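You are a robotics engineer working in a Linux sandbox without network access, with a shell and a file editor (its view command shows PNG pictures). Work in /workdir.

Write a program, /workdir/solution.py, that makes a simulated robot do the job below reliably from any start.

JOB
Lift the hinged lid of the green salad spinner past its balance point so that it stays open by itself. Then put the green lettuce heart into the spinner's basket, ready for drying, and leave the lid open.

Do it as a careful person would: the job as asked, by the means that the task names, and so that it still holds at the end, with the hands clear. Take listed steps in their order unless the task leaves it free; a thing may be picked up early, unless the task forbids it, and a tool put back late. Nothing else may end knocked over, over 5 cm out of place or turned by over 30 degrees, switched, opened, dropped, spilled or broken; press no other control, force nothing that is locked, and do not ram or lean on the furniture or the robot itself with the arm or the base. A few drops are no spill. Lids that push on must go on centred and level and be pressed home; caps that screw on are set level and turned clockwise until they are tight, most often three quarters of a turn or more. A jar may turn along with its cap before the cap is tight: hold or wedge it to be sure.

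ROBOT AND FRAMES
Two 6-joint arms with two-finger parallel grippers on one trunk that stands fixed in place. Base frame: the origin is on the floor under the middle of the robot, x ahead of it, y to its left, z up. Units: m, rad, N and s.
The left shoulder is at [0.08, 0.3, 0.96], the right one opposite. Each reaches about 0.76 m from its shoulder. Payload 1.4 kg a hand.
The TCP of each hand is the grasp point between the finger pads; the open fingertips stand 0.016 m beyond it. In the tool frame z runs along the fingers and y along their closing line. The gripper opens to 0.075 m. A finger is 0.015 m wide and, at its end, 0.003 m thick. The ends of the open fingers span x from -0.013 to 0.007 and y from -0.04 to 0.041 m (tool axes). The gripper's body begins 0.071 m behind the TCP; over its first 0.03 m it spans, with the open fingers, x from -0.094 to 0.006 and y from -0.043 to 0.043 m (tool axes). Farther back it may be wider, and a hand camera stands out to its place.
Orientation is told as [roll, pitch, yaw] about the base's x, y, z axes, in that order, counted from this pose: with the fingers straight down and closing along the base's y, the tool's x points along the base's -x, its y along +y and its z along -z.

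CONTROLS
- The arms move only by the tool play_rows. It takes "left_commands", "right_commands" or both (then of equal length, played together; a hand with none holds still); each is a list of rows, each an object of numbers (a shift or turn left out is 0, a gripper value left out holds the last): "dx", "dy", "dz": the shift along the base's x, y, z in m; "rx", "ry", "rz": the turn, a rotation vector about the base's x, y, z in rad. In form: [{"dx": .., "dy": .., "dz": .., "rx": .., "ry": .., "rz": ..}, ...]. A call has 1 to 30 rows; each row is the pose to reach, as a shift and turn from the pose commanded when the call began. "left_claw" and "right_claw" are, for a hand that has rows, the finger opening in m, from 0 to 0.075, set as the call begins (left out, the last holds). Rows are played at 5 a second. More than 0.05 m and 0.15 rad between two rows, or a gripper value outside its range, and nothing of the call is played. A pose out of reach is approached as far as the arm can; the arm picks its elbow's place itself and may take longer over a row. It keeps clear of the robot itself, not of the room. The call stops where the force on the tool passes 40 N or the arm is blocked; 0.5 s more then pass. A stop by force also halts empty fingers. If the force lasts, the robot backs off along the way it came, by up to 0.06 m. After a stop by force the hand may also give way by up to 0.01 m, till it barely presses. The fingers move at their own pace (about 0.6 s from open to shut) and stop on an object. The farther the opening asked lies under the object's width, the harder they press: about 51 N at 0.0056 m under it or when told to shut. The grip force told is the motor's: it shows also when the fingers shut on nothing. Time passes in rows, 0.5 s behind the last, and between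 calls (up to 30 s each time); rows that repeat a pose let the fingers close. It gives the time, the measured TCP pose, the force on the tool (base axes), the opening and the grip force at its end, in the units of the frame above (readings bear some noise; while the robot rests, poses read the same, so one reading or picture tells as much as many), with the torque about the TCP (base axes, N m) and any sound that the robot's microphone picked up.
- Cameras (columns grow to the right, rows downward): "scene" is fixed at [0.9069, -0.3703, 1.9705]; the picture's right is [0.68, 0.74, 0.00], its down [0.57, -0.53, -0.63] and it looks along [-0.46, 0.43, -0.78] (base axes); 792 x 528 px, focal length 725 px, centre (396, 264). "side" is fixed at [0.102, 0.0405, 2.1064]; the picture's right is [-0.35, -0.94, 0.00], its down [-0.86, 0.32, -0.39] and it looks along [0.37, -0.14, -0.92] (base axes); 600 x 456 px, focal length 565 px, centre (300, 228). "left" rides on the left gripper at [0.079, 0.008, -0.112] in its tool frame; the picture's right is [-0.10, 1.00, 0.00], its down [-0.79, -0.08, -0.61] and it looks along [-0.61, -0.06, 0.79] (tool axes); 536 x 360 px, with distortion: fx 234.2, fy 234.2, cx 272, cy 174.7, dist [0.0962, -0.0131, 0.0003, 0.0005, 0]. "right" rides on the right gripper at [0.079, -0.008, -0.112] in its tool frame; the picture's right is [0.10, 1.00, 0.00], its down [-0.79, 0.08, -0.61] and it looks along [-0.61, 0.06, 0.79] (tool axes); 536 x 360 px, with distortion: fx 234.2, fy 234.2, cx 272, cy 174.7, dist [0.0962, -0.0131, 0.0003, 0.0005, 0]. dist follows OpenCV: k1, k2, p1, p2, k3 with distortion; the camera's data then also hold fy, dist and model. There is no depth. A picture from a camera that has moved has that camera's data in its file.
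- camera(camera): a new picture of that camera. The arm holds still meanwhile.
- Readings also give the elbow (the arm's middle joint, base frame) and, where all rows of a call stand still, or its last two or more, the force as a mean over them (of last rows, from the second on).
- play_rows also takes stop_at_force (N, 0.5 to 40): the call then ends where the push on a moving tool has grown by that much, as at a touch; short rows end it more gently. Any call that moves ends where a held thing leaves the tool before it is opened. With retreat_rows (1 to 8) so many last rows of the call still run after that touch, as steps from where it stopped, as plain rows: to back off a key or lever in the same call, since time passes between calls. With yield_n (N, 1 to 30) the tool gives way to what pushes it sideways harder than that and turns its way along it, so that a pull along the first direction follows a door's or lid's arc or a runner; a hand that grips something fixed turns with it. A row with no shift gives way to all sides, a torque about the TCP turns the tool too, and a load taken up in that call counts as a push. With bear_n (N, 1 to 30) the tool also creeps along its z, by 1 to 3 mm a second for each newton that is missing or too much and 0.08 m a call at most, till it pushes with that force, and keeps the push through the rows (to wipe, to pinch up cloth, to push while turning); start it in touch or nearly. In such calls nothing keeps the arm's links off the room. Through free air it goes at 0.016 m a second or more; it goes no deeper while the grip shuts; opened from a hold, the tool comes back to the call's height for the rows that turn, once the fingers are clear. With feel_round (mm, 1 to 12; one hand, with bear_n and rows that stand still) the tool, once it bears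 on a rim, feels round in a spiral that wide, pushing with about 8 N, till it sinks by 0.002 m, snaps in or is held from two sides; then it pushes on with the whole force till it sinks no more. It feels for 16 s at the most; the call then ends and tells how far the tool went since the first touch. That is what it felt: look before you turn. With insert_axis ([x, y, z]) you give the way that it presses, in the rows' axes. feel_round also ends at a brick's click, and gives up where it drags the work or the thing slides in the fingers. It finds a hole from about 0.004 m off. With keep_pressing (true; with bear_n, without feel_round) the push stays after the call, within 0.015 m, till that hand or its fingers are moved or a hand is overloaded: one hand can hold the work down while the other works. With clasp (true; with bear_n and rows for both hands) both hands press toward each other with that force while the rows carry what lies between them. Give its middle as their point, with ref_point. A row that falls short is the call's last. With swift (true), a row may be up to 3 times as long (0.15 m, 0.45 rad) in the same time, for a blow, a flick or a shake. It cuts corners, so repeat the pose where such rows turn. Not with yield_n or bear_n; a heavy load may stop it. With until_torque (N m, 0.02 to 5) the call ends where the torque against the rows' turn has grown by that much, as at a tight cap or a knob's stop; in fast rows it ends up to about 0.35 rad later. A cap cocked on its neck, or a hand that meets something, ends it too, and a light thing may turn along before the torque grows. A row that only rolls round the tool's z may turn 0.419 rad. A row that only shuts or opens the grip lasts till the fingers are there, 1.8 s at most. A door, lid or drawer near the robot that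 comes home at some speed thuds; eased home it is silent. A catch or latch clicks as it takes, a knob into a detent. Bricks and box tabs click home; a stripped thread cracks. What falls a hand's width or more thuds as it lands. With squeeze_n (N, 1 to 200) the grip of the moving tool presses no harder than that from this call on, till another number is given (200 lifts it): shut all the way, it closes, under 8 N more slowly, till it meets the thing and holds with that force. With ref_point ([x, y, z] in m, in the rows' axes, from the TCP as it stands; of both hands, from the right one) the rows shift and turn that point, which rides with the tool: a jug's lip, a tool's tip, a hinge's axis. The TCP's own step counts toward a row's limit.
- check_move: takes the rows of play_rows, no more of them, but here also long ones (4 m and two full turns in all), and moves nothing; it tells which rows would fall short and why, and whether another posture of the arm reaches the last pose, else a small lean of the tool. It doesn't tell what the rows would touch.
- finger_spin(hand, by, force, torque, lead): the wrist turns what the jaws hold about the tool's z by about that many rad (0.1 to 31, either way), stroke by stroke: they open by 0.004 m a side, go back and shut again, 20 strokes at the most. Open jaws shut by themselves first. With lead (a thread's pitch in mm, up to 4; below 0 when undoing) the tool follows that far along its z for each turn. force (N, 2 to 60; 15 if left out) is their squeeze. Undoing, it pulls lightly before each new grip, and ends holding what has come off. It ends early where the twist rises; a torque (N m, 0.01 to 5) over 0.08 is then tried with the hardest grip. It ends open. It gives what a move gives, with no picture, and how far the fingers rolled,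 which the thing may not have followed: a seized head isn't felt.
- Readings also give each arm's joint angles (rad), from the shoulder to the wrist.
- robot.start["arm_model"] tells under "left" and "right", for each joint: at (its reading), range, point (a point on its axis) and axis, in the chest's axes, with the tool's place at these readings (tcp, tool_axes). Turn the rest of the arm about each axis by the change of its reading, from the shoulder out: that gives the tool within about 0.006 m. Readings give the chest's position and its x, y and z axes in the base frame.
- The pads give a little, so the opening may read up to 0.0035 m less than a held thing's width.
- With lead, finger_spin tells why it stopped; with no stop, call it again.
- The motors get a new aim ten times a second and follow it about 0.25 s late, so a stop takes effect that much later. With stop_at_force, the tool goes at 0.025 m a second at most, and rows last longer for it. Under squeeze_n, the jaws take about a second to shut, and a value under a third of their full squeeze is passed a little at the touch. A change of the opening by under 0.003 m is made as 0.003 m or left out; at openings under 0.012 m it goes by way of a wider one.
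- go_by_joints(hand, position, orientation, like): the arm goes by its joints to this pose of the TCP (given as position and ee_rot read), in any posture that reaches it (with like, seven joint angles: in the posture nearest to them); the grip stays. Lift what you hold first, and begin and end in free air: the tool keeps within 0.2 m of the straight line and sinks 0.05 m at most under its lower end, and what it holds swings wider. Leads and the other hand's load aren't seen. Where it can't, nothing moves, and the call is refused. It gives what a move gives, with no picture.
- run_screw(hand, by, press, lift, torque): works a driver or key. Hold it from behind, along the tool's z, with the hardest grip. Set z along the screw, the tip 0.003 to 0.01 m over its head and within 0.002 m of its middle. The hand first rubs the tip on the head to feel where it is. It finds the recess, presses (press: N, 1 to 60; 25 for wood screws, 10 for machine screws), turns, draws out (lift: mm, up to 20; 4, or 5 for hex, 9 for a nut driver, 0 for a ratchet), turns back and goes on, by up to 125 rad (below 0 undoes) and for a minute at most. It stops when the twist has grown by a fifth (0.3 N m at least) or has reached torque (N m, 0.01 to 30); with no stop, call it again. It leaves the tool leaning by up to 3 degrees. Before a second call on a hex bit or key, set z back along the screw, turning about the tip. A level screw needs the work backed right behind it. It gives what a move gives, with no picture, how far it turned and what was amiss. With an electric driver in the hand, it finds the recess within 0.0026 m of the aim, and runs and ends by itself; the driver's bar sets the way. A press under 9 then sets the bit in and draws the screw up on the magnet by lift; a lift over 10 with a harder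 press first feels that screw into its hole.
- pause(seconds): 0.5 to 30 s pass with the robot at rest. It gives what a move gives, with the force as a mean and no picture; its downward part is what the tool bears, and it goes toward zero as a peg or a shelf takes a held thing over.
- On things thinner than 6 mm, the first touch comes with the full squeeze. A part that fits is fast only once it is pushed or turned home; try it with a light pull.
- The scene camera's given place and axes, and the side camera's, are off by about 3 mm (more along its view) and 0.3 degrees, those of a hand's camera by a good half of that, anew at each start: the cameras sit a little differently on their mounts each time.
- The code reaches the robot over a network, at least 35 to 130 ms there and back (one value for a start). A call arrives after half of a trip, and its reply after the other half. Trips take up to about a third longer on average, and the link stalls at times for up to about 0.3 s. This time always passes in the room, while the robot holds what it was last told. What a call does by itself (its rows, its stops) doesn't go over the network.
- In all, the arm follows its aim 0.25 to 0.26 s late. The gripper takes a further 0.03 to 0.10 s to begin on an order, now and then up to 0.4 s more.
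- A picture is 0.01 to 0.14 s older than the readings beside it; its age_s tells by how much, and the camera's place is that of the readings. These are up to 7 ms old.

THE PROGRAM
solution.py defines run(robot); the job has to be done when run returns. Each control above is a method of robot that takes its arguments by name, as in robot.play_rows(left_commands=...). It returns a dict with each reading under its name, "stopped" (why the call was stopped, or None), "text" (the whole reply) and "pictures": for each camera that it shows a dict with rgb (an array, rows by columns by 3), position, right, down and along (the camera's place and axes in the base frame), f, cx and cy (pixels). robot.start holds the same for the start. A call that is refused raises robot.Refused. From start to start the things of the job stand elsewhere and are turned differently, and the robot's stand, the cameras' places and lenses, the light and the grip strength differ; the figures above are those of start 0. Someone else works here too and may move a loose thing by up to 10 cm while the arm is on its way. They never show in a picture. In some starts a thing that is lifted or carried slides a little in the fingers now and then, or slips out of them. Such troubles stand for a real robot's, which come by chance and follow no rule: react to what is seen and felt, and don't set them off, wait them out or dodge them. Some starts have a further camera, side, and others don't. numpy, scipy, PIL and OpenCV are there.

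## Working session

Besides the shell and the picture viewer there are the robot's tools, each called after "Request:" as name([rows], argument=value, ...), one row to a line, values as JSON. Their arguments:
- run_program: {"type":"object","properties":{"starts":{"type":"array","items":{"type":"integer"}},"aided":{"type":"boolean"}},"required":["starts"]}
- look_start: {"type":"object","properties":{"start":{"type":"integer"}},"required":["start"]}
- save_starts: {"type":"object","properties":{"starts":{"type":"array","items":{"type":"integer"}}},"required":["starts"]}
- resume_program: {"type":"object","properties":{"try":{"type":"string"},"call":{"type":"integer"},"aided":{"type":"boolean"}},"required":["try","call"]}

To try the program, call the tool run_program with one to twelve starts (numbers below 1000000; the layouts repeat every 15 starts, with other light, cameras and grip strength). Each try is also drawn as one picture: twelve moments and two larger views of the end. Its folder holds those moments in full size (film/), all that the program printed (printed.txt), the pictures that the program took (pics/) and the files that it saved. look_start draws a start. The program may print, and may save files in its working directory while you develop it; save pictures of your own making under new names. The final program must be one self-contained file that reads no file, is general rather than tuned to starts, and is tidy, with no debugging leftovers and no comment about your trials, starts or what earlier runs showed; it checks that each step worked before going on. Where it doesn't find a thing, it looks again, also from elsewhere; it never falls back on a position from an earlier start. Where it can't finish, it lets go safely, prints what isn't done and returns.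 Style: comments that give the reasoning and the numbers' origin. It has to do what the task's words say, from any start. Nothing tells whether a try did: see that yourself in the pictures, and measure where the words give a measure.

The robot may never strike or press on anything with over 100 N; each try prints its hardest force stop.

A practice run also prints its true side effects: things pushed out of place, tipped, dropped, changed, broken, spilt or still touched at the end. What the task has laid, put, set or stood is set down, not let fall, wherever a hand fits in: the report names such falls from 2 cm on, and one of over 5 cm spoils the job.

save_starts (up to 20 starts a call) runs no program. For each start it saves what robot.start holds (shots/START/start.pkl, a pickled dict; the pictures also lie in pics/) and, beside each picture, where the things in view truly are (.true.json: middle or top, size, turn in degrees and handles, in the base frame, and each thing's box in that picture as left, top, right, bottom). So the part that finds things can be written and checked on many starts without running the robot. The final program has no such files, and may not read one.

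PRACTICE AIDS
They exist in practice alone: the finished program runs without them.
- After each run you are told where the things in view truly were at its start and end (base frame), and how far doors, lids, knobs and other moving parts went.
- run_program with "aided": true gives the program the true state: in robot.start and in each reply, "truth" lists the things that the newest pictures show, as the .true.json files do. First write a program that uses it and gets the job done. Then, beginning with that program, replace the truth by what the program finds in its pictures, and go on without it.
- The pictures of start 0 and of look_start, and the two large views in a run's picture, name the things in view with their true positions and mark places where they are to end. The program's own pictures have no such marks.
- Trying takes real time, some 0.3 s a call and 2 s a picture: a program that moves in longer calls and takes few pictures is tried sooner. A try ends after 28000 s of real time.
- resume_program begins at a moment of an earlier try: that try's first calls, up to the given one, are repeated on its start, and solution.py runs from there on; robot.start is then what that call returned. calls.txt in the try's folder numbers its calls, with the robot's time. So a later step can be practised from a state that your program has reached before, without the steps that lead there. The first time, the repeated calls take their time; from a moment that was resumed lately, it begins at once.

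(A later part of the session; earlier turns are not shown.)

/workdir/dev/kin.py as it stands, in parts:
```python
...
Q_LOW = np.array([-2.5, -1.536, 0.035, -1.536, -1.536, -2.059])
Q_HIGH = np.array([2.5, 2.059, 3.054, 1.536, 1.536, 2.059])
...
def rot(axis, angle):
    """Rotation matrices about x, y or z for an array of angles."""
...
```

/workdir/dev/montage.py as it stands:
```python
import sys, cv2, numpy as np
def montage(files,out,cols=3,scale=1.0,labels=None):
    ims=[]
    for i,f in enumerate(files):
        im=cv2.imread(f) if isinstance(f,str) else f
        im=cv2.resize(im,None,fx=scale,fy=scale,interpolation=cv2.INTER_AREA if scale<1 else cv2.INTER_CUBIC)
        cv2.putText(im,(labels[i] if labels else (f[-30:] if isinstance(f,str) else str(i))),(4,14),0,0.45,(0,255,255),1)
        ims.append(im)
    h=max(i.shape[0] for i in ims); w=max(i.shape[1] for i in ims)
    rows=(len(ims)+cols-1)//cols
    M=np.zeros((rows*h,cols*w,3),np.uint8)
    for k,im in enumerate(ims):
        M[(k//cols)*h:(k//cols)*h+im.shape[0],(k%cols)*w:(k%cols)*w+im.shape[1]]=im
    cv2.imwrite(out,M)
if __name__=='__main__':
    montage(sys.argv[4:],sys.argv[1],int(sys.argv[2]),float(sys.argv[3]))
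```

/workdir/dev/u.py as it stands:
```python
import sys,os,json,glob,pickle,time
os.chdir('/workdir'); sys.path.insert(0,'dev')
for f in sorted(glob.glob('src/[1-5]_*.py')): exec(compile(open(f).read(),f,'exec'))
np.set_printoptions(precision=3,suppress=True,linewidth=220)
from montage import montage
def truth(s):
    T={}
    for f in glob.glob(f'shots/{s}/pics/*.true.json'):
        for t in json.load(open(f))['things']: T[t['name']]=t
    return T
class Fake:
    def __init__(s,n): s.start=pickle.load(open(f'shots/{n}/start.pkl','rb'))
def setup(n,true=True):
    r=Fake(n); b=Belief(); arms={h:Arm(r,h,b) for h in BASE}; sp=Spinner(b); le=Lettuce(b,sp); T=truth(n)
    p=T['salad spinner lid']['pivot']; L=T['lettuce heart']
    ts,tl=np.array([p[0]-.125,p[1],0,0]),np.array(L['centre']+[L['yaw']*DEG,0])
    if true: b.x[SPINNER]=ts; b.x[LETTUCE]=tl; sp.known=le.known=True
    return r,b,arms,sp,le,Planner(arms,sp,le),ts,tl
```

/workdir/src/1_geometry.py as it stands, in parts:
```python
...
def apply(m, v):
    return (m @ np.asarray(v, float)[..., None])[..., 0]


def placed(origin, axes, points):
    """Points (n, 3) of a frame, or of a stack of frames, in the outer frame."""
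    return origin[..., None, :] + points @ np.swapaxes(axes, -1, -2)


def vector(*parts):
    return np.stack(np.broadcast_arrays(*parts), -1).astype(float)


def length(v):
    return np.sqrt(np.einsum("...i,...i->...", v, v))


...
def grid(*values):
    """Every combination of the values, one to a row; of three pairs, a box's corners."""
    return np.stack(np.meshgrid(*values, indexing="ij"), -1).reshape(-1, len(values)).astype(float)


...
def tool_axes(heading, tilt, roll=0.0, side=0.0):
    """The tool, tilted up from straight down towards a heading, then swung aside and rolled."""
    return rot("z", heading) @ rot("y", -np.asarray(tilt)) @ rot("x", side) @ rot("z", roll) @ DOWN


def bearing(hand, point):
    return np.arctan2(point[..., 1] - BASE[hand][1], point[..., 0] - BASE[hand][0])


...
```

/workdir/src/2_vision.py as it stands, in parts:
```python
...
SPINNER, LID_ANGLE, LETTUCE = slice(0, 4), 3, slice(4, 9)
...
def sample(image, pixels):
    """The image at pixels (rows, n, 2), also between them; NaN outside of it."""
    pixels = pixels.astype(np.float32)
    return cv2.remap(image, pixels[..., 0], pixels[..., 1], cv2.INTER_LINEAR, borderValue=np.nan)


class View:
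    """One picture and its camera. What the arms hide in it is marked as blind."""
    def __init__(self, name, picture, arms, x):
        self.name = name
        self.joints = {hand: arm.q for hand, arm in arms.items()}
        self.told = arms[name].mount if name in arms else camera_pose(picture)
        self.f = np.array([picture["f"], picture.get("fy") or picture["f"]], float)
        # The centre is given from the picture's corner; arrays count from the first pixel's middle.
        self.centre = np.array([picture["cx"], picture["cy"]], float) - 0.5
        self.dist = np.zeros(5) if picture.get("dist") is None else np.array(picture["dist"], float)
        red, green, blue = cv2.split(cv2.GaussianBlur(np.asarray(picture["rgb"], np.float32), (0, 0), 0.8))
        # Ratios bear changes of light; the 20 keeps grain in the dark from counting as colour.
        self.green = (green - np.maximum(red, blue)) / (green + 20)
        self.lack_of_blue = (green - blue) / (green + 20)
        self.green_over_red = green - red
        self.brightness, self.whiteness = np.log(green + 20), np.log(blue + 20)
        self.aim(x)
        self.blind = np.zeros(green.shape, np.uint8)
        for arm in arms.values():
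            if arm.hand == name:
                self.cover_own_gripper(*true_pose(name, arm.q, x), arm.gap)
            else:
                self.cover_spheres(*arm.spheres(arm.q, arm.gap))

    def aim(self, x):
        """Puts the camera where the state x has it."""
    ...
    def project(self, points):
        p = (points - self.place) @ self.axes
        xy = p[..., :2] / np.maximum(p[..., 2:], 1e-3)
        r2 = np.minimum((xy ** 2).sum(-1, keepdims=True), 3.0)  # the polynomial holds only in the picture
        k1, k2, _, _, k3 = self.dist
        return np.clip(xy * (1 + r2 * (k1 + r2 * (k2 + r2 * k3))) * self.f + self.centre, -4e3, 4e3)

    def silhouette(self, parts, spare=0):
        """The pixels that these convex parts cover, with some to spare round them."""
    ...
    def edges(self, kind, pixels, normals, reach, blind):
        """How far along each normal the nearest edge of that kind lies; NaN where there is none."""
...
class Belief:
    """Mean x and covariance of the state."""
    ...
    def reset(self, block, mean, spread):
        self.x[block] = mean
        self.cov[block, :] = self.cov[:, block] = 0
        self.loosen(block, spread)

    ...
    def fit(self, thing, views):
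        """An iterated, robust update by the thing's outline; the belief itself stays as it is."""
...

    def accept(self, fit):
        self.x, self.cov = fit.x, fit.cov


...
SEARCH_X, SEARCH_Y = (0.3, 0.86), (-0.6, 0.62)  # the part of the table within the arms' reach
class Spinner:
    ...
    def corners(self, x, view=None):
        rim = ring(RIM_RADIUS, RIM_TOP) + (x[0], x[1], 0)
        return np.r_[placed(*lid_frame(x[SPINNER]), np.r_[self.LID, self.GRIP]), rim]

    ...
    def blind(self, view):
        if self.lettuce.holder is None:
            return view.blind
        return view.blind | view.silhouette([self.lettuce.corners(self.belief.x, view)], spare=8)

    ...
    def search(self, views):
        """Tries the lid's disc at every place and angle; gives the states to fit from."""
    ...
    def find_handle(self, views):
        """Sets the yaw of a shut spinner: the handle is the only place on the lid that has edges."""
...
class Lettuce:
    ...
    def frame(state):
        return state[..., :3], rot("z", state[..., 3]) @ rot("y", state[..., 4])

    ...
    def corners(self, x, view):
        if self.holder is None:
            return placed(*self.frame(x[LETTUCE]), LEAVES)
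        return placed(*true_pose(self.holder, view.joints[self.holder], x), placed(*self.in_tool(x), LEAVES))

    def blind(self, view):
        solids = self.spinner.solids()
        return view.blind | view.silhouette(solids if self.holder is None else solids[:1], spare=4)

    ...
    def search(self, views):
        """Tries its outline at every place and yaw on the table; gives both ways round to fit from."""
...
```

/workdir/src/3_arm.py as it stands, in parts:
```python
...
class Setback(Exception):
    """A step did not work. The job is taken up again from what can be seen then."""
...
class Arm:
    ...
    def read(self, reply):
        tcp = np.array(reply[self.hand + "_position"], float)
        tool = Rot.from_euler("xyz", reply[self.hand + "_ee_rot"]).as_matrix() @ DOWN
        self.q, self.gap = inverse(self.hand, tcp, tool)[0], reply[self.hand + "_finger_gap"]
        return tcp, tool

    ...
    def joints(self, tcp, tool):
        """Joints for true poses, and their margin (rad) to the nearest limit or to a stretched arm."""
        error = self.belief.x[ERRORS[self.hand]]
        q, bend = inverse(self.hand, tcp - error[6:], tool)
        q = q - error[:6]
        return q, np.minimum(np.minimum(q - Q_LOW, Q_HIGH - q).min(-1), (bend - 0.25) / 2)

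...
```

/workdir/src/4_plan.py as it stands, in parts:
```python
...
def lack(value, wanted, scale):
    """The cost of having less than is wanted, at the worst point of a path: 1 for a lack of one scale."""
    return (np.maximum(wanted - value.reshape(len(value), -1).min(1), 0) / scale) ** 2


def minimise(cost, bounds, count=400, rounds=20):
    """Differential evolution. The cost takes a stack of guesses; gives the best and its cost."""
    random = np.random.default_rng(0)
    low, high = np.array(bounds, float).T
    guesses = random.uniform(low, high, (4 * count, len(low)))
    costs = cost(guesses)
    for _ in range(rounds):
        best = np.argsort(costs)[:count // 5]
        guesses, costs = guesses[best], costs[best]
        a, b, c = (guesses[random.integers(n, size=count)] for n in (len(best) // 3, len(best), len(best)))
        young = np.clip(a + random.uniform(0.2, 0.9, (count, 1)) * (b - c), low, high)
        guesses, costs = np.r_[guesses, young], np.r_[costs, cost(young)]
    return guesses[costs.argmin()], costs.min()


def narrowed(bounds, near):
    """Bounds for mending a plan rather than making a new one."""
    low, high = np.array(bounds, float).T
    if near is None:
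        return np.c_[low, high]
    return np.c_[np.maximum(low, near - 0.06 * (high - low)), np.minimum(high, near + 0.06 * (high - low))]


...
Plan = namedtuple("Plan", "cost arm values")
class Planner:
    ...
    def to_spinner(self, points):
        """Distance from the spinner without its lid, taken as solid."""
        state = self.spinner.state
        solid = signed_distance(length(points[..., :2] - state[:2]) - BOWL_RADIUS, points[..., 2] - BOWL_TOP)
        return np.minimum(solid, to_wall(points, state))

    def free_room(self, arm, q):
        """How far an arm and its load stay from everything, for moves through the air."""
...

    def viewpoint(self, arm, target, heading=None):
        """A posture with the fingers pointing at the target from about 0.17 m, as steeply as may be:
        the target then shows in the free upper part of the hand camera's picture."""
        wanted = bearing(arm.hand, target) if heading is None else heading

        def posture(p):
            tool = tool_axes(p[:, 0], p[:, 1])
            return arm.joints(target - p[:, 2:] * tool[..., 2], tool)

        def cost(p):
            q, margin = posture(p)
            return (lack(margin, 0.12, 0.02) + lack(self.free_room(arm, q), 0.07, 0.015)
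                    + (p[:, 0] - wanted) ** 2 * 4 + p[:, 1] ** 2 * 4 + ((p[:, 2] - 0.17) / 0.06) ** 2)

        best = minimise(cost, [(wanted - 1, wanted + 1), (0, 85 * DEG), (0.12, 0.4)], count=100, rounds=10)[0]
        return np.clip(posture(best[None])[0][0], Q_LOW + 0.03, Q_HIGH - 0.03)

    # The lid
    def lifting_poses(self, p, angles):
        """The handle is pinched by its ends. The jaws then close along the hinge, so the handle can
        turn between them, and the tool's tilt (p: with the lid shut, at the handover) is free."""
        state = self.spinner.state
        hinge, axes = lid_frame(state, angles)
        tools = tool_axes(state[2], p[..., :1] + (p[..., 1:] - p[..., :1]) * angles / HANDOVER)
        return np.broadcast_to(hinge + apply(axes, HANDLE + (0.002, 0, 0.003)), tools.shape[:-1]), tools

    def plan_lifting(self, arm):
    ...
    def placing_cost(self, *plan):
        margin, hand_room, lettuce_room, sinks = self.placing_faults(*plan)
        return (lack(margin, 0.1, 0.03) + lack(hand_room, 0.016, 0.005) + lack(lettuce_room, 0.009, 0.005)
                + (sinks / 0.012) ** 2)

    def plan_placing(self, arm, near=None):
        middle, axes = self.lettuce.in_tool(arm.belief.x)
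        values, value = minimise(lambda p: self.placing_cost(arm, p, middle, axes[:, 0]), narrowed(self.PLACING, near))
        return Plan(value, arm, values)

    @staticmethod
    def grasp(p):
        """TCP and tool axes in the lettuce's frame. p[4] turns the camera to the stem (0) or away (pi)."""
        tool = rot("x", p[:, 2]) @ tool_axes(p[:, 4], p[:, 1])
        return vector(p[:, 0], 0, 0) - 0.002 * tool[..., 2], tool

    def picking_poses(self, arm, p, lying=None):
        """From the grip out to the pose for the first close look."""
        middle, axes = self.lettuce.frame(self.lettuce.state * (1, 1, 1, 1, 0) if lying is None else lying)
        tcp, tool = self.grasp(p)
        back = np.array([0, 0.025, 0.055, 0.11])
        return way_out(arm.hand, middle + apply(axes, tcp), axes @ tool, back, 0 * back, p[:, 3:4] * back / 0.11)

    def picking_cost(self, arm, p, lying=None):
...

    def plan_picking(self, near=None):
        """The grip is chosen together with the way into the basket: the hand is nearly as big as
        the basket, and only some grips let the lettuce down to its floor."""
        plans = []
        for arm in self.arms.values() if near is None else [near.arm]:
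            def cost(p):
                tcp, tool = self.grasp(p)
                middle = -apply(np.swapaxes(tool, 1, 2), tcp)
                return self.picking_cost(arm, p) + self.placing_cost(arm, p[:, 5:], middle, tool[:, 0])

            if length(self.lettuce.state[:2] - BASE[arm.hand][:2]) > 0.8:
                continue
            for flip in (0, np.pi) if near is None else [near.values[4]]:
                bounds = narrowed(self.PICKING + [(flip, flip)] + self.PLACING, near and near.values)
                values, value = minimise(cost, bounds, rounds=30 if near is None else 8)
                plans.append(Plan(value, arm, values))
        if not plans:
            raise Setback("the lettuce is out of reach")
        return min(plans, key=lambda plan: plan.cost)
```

```bash
cd /workdir && python3 - <<'E'
s=open('src/4_plan.py').read()
a=s.index("    def viewpoint("); b=s.index("    # The lid\n")
s=s[:a]+'''    def viewpoint(self, arm, target, steep=40 * DEG):
        """A posture from which the hand camera sees the target from 0.3 m and this steeply from above.
        The picture's free part lies 15 degrees from the fingers' direction, and far to both sides."""
        def posture(p):
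            tool = tool_axes(bearing(arm.hand, target), p[:, 0], p[:, 2], p[:, 1])
            sight = apply(tool @ rot("x", p[:, 3]), rot("y", -15 * DEG)[:, 2])
            return *arm.joints(target - p[:, 4:] * sight - apply(tool, arm.mount[0]), tool), sight

        def cost(p):
            q, margin, sight = posture(p)
            return (lack(margin, 0.12, 0.02) + lack(self.free_room(arm, q), 0.06, 0.01)
                    + lack(-np.arcsin(sight[:, 2]), steep, 10 * DEG) + ((p[:, 4] - 0.3) / 0.06) ** 2
                    + p[:, 1] ** 2 * 4 + p[:, 2] ** 2 / 4 + p[:, 3] ** 2 * 4)

        bounds = [(0, 90 * DEG), (-40 * DEG, 40 * DEG), (-110 * DEG, 110 * DEG), (-35 * DEG, 35 * DEG), (0.2, 0.55)]
        return np.clip(posture(minimise(cost, bounds, count=200)[0][None])[0][0], Q_LOW + 0.03, Q_HIGH - 0.03)

'''+s[b:]
a=s.index("    def plan_placing("); b=s.index("    @staticmethod\n    def grasp")
s=s[:a]+'''    def placing_bounds(self):
        """The hand fits with its camera to the left, to the right or below: each is tried for itself."""
        return [self.PLACING[:2] + [(low * DEG, high * DEG)] + self.PLACING[3:]
                for low, high in ((-115, -40), (-40, 40), (40, 115))]

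    def plan_placing(self, arm, middle, axis, near=None):
        ranges = self.placing_bounds() if near is None else [narrowed(self.PLACING, near.values)]
        found = [minimise(lambda p: self.placing_cost(arm, p, middle, axis), bounds, count=300) for bounds in ranges]
        values, value = min(found, key=lambda result: result[1])
        return Plan(value, arm, values)

'''+s[b:]
a=s.index("    def plan_picking(")
s=s[:a]+'''    def possible_grips(self):
        """The arms and flips with which the lettuce can be taken at all, the easiest first."""
        plans = []
        for arm in self.arms.values():
            for flip in (0, np.pi):
                values, value = minimise(lambda p: self.picking_cost(arm, p), self.PICKING + [(flip, flip)], 100, 12)
                plans.append(Plan(value, arm, values))
        plans = sorted((plan for plan in plans if plan.cost < 40), key=lambda plan: plan.cost)
        if not plans:
            raise Setback("no hand can get at the lettuce")
        return plans

    def plan_picking(self, grips):
        """The grip is chosen together with the way into the basket: the hand is nearly as big as
        the basket, and only some grips let the lettuce down to its floor."""
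        best = None
        for least, arm, grip in grips:
            def cost(p):
                return self.picking_cost(arm, p) + self.placing_cost(arm, p[:, 5:], *self.in_grasp(p))

            for bounds in self.placing_bounds() if best is None or least < best.cost else []:
                values, value = minimise(cost, self.PICKING + [(grip[4], grip[4])] + bounds, 300, 25)
                if best is None or value < best.cost:
                    best = Plan(value, arm, values)
        return best

    def plan_turning(self, grips, clutter):
        """A grip and a bare place where the lettuce can be laid so that it can be taken well there:
        by the stem half, with the camera on the stem's side, which lets the leafy end go ahead into
        the basket. Values: the grip (5), x, y and yaw of the place, and the second grip (5)."""
        good = np.array([[-0.027, 28 * DEG, 0, 0, 0]])
        middle, axis = self.in_grasp(good)
        last = min((self.plan_placing(arm, middle[0], axis[0]) for arm in self.arms.values()), key=lambda plan: plan.cost)
        here, best = self.lettuce.state, None
        for _, arm, grip in grips[:2]:
            def cost(p):
                there = vector(p[:, 5], p[:, 6], TABLE + LYING, p[:, 7], 0)
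                core = placed(*self.lettuce.frame(there), CORE)
                return (self.picking_cost(arm, p) + self.picking_cost(arm, p, there)
                        + self.picking_cost(last.arm, p[:, 8:], there) + clutter(core).max(1) * 10
                        + lack(self.to_spinner(core) - CORE_RADII, 0.035, 0.008)
                        + (length(there[:, :2] - here[:2]) / 0.15) ** 2)

            place = [(max(here[0] - 0.3, SEARCH_X[0] + 0.12), here[0] + 0.05), (here[1] - 0.25, here[1] + 0.25)]
            second = [(-0.03, -0.022), (18 * DEG, 40 * DEG)] + self.PICKING[2:] + [(0, 0)]
            for turn in ((-np.pi, 0), (0, np.pi)):
                bounds = self.PICKING + [(grip[4], grip[4])] + place + [here[3] + np.array(turn)] + second
                values, value = minimise(cost, bounds, 300, 25)
                if best is None or value + last.cost < best.cost:
                    best = Plan(value + last.cost, arm, values)
        return best
'''
s=s.replace('''    def picking_poses(self''','''    def in_grasp(self, p):
        """The lettuce's middle and axis in tool axes."""
        tcp, tool = self.grasp(p)
        return -apply(np.swapaxes(tool, 1, 2), tcp), tool[:, 0]

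    def picking_poses(self''')
s=s.replace('''    low, high = np.array(bounds, float).T
    if near is None:
        return np.c_[low, high]
''','''    low, high = np.array(bounds, float).T
''')
open('src/4_plan.py','w').write(s)

s=open('src/2_vision.py').read()
s=s.replace('''        self.brightness, self.whiteness''','''        self.wood = (red > green - 5) & (green > 0.55 * red) & (blue < 0.88 * red + 35 * (green > 240)) & (red > 60)
        self.brightness, self.whiteness''')
s=s.replace('''    def accept(self, fit):''','''    def fit_anew(self, thing, views, mean, spread):
        """The same, forgetting where the thing was."""
        trial = Belief()
        trial.x, trial.cov = self.x.copy(), self.cov.copy()
        trial.reset(thing.block, mean, spread)
        return trial.fit(thing, views)

    def accept(self, fit):''')
s+='''
    def clutter(self, views):
        """A function that tells for points how cluttered the table is within 0.05 m, from 0 to 1.
        Bare table has the colour of wood and no sharp edges."""
        cell = 0.005
        xs, ys = np.arange(*SEARCH_X, cell), np.arange(*SEARCH_Y, cell)
        points = grid(xs, ys, TABLE + 0.01).reshape(len(xs), len(ys), 3)
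        votes = []
        for view in views:
            view.aim(self.belief.x)
            taken = ~view.wood | (np.hypot(*np.gradient(view.brightness)) > 0.1)
            hidden = self.blind(view) | view.silhouette([self.corners(self.belief.x, view)], spare=12)
            votes.append(sample(np.where(hidden, np.nan, taken).astype(np.float32), view.project(points)))
        taken = np.nan_to_num(np.fmax.reduce(votes), nan=0.02)  # what no camera sees is slightly in doubt
        near = np.minimum(10 * cv2.blur(taken, (21, 21)), 1)
        return lambda at: sample(near, (at[..., 1::-1] - (ys[0], xs[0])).clip(0, cell * (np.array(near.shape[::-1]) - 2)) / cell)
'''
open('src/2_vision.py','w').write(s)
E
cat > dev/c3.py <<'E'
exec(open('dev/u.py').read())
ims=[];lab=[]
for n in range(20):
  for cams in (('scene','side'),('scene',)):
    r,b,arms,sp,le,P,ts,tl=setup(n,False); t=time.time()
    V=[View(c,r.start['pictures'][c],arms,b.x) for c in cams]
    g=sp.search(V); f=b.fit_anew(sp,V,*g[0]) ; b.accept(f); sp.find_handle(V); y0=b.x[2]; f=b.fit(sp,V); b.accept(f)
    s='%2d %d spin err %s y0 %.0f sup %s sur %.0f'%(n,len(cams),((b.x[:4]-ts)*[1e3,1e3,1/DEG,1/DEG]).round(),y0/DEG,f.support.round(2),f.surprise)
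    for v in V: v.aim(b.x)
    F=[b.fit_anew(le,V,*g) for g in le.search(V)]
    for f in F:
        e=f.x[LETTUCE]-tl; e[3]=(e[3]+np.pi)%(2*np.pi)-np.pi
        s+=' | %s %s %.0f'%((e[[0,1,3]]*[1e3,1e3,1/DEG]).round(),f.support.round(2),f.surprise)
    print(s,'%.1fs'%(time.time()-t))
    if len(cams)==2 and F:
        b.accept(max(F,key=lambda f:np.nansum(f.support))); c=le.clutter(V); G=grid(np.arange(*SEARCH_X,.004),np.arange(*SEARCH_Y,.004),0).reshape(140,-1,3)
        ims.append(cv2.cvtColor((255-255*c(G)).astype(np.uint8)[::-1,::-1].copy(),cv2.COLOR_GRAY2BGR)); lab.append(str(n))
montage(ims,'view/a.png',5,1,lab)
E
python3 dev/c3.py
```

```text
 0 2 spin err [-2. -1. -0.  0.] y0 0 sup [0.73 0.79] sur 0 | [-10.  -1. 173.] [0.79 0.57] 1 | [-1. -0. -0.] [0.88 0.84] 1 0.7s
 0 1 spin err [-2. -0. -0.  0.] y0 0 sup [0.73] sur 0 | [ -9.   0. 172.] [0.84] 1 | [-0.  1. -1.] [0.88] 1 0.4s
 1 2 spin err [-4. -4. -1. -0.] y0 0 sup [0.81 0.73] sur 0 | [-11.  -7. 176.] [0.59 0.62] 3 | [-3. -4. -2.] [0.92 0.86] 2 0.6s
 1 1 spin err [-4. -4.  3. -0.] y0 4 sup [0.78] sur 0 | [ -4.  -5. 162.] [0.68] 3 | [-1. -4. -5.] [0.88] 4 0.3s
 2 2 spin err [ 2.  2. -1.  0.] y0 0 sup [0.89 0.94] sur 0 | [ 2.  2. -0.] [0.88 0.88] 1 | [  -3.    6. -179.] [0.59 0.56] 3 0.6s
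 2 1 spin err [ 3.  2.  1. -0.] y0 0 sup [0.89] sur 0 | [   1.  -15. -155.] [0.58] 1 | [ 2. -6. 14.] [0.72] 2 0.4s
 3 2 spin err [-0.  1. -0. -0.] y0 0 sup [0.92 0.83] sur 0 | [ 1.  0. -1.] [0.81 0.82] 1 | [   8.    2. -174.] [0.62 0.65] 2 0.6s
 3 1 spin err [ 5. -3.  3. -0.] y0 4 sup [0.88] sur 0 | [ 7. -8. -2.] [0.83] 0 | [ 15.  -5. 178.] [0.6] 1 0.4s
 4 2 spin err [-0. -1.  0.  0.] y0 0 sup [0.88 0.94] sur 0 | [  5.  -9. 178.] [0.58 0.58] 2 | [-2. -2. -1.] [0.84 0.95] 2 0.6s
 4 1 spin err [-2. -4. -0. -0.] y0 -2 sup [0.87] sur 0 | [  3. -12. 179.] [0.58] 1 | [-3. -4. -1.] [0.84] 0 0.4s
 5 2 spin err [-5. -1. -0.  0.] y0 0 sup [0.85 0.86] sur 0 | [   2.   -8. -179.] [0.64 0.61] 2 | [-4. -2. -1.] [0.84 0.91] 1 0.6s
 5 1 spin err [-5. -4. -0.  0.] y0 0 sup [0.85] sur 0 | [ -1.  -8. 175.] [0.45] 3 | [-6. -4. -1.] [0.81] 2 0.3s
 6 2 spin err [ 5.  0. -0.  0.] y0 0 sup [0.87 0.76] sur 0 | [ 5. -1. -2.] [0.67 0.86] 1 | [  7.   8. 173.] [0.62 0.62] 1 0.6s
 6 1 spin err [11.  2. -2.  0.] y0 -2 sup [0.86] sur 0 | [10. -1. -3.] [0.74] 1 | [ 11.   6. 172.] [0.58] 0 0.4s
 7 2 spin err [ 1. -2.  1.  0.] y0 0 sup [0.9  0.84] sur 0 | [ 10.  -8. 175.] [0.67 0.45] 3 | [ 1. -3. -1.] [0.89 0.9 ] 4 0.6s
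 7 1 spin err [ 3. -2. -1.  0.] y0 -2 sup [0.9] sur 0 | [  9.  -7. 171.] [0.55] 2 | [ 2. -3. -2.] [0.87] 3 0.3s
 8 2 spin err [-8. -4. -0.  0.] y0 -2 sup [0.94 0.75] sur 0 | [ -1.   1. 170.] [0.43 0.51] 1 | [-7. -1. -3.] [0.51 0.79] 3 0.6s
 8 1 spin err [-8. -4. -7.  0.] y0 -8 sup [0.91] sur 0 | [-7. -0. -3.] [0.49] 1 | [  -1.   -6. -176.] [0.41] 0 0.4s
 9 2 spin err [-1. -1. -1.  0.] y0 0 sup [0.89 0.78] sur 0 | [   3.   -9. -176.] [0.57 0.62] 1 | [ 0. -4.  0.] [0.76 0.69] 0 0.6s
 9 1 spin err [-2.  3.  2.  0.] y0 4 sup [0.89] sur 0 | [  1.  -6. 169.] [0.37] 1 | [-3. -1. -3.] [0.76] 2 0.4s
10 2 spin err [-4. -0.  1.  0.] y0 0 sup [0.83 0.68] sur 0 | [-14.  -2. 179.] [0.54 0.76] 2 | [-6. -1. -2.] [0.78 0.92] 2 0.6s
10 1 spin err [-3. -2.  0.  0.] y0 -2 sup [0.86] sur 0 | [-13.  -8. 170.] [0.44] 1 | [-8. -5. -2.] [0.8] 3 0.4s
11 2 spin err [ 1.  0. -0. -0.] y0 0 sup [0.79 0.72] sur 0 | [ 2. -1.  0.] [0.85 0.92] 2 | [  9.   2. 178.] [0.57 0.66] 3 0.7s
11 1 spin err [ 2. -0. -0. -0.] y0 0 sup [0.79] sur 0 | [ 3. -2.  0.] [0.85] 2 | [ 12.   2. 179.] [0.57] 3 0.4s
12 2 spin err [-5.  1.  0. -0.] y0 0 sup [0.83 0.78] sur 0 | [-2.  2. -0.] [0.85 0.87] 4 | [  -9.   10. -175.] [0.6  0.62] 2 0.6s
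12 1 spin err [-5.  1.  0. -0.] y0 0 sup [0.82] sur 0 | [-1.  3.  1.] [0.85] 3 | [ -11.   12. -173.] [0.73] 1 0.4s
13 2 spin err [-1.  0.  0. -0.] y0 0 sup [0.83 0.85] sur 0 | [ 1.  0. -1.] [0.78 0.86] 2 | [   9.    0. -179.] [0.63 0.61] 3 0.7s
13 1 spin err [ 3. -1.  3. -0.] y0 4 sup [0.83] sur 0 | [ 8.  2. -2.] [0.82] 3 | [  14.    2. -179.] [0.67] 3 0.4s
14 2 spin err [-4.  5. -1.  0.] y0 -2 sup [0.9  0.76] sur 0 | [ -3.  -5. 176.] [0.6  0.45] 0 | [-5.  4. -1.] [0.82 0.83] 2 0.6s
14 1 spin err [-3.  3. -4.  0.] y0 -4 sup [0.89] sur 0 | [ -3.  -7. 174.] [0.64] 1 | [-5.  2. -0.] [0.84] 3 0.4s
15 2 spin err [-1. -6. -0. -0.] y0 0 sup [0.83 0.72] sur 0 | [ -9.  -8. 176.] [0.62 0.7 ] 2 | [-0. -6.  0.] [0.87 0.86] 1 0.6s
15 1 spin err [ -4. -11.   0.  -0.] y0 0 sup [0.83] sur 0 | [-20. -14. 177.] [0.62] 0 | [ -4. -11.  -0.] [0.9] 3 0.4s
16 2 spin err [-3. -1. -0.  0.] y0 0 sup [0.61 0.73] sur 0 | [-12.  -6. 177.] [0.51 0.59] 1 | [-1. -2. -1.] [0.7  0.87] 2 0.7s
16 1 spin err [-6. -0. -0.  0.] y0 0 sup [0.6] sur 0 | [-15.  -7. 172.] [0.59] 2 | [-4. -3. -5.] [0.68] 5 0.4s
17 2 spin err [ 2. -5. -0.  0.] y0 0 sup [0.85 0.71] sur 0 | [ 2. -4.  1.] [0.95 0.96] 5 | [ -2.  -3. 175.] [0.48 0.74] 3 0.6s
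17 1 spin err [ 3. -3.  0. -0.] y0 0 sup [0.85] sur 0 | [  -2.   -3. -169.] [0.7] 2 | [ 2. -3.  3.] [0.9] 1 0.4s
18 2 spin err [ 2.  3. -0.  0.] y0 0 sup [0.77 0.74] sur 0 | [ 1.  3. -3.] [0.96 0.83] 1 | [ 10.   5. 175.] [0.69 0.65] 1 0.7s
18 1 spin err [11.  2. -1.  0.] y0 -2 sup [0.76] sur 0 | [ 6.  1. -1.] [0.92] 2 | [  15.    6. -175.] [0.84] 1 0.4s
19 2 spin err [1. 1. 1. 0.] y0 0 sup [0.76 0.75] sur 0 | [   7.   -6. -179.] [0.63 0.69] 0 | [0. 2. 0.] [0.86 0.92] 1 0.7s
19 1 spin err [2. 6. 1. 0.] y0 0 sup [0.79] sur 0 | [ 10.   2. 175.] [0.62] 1 | [ 2.  8. -1.] [0.86] 2 0.4s
```

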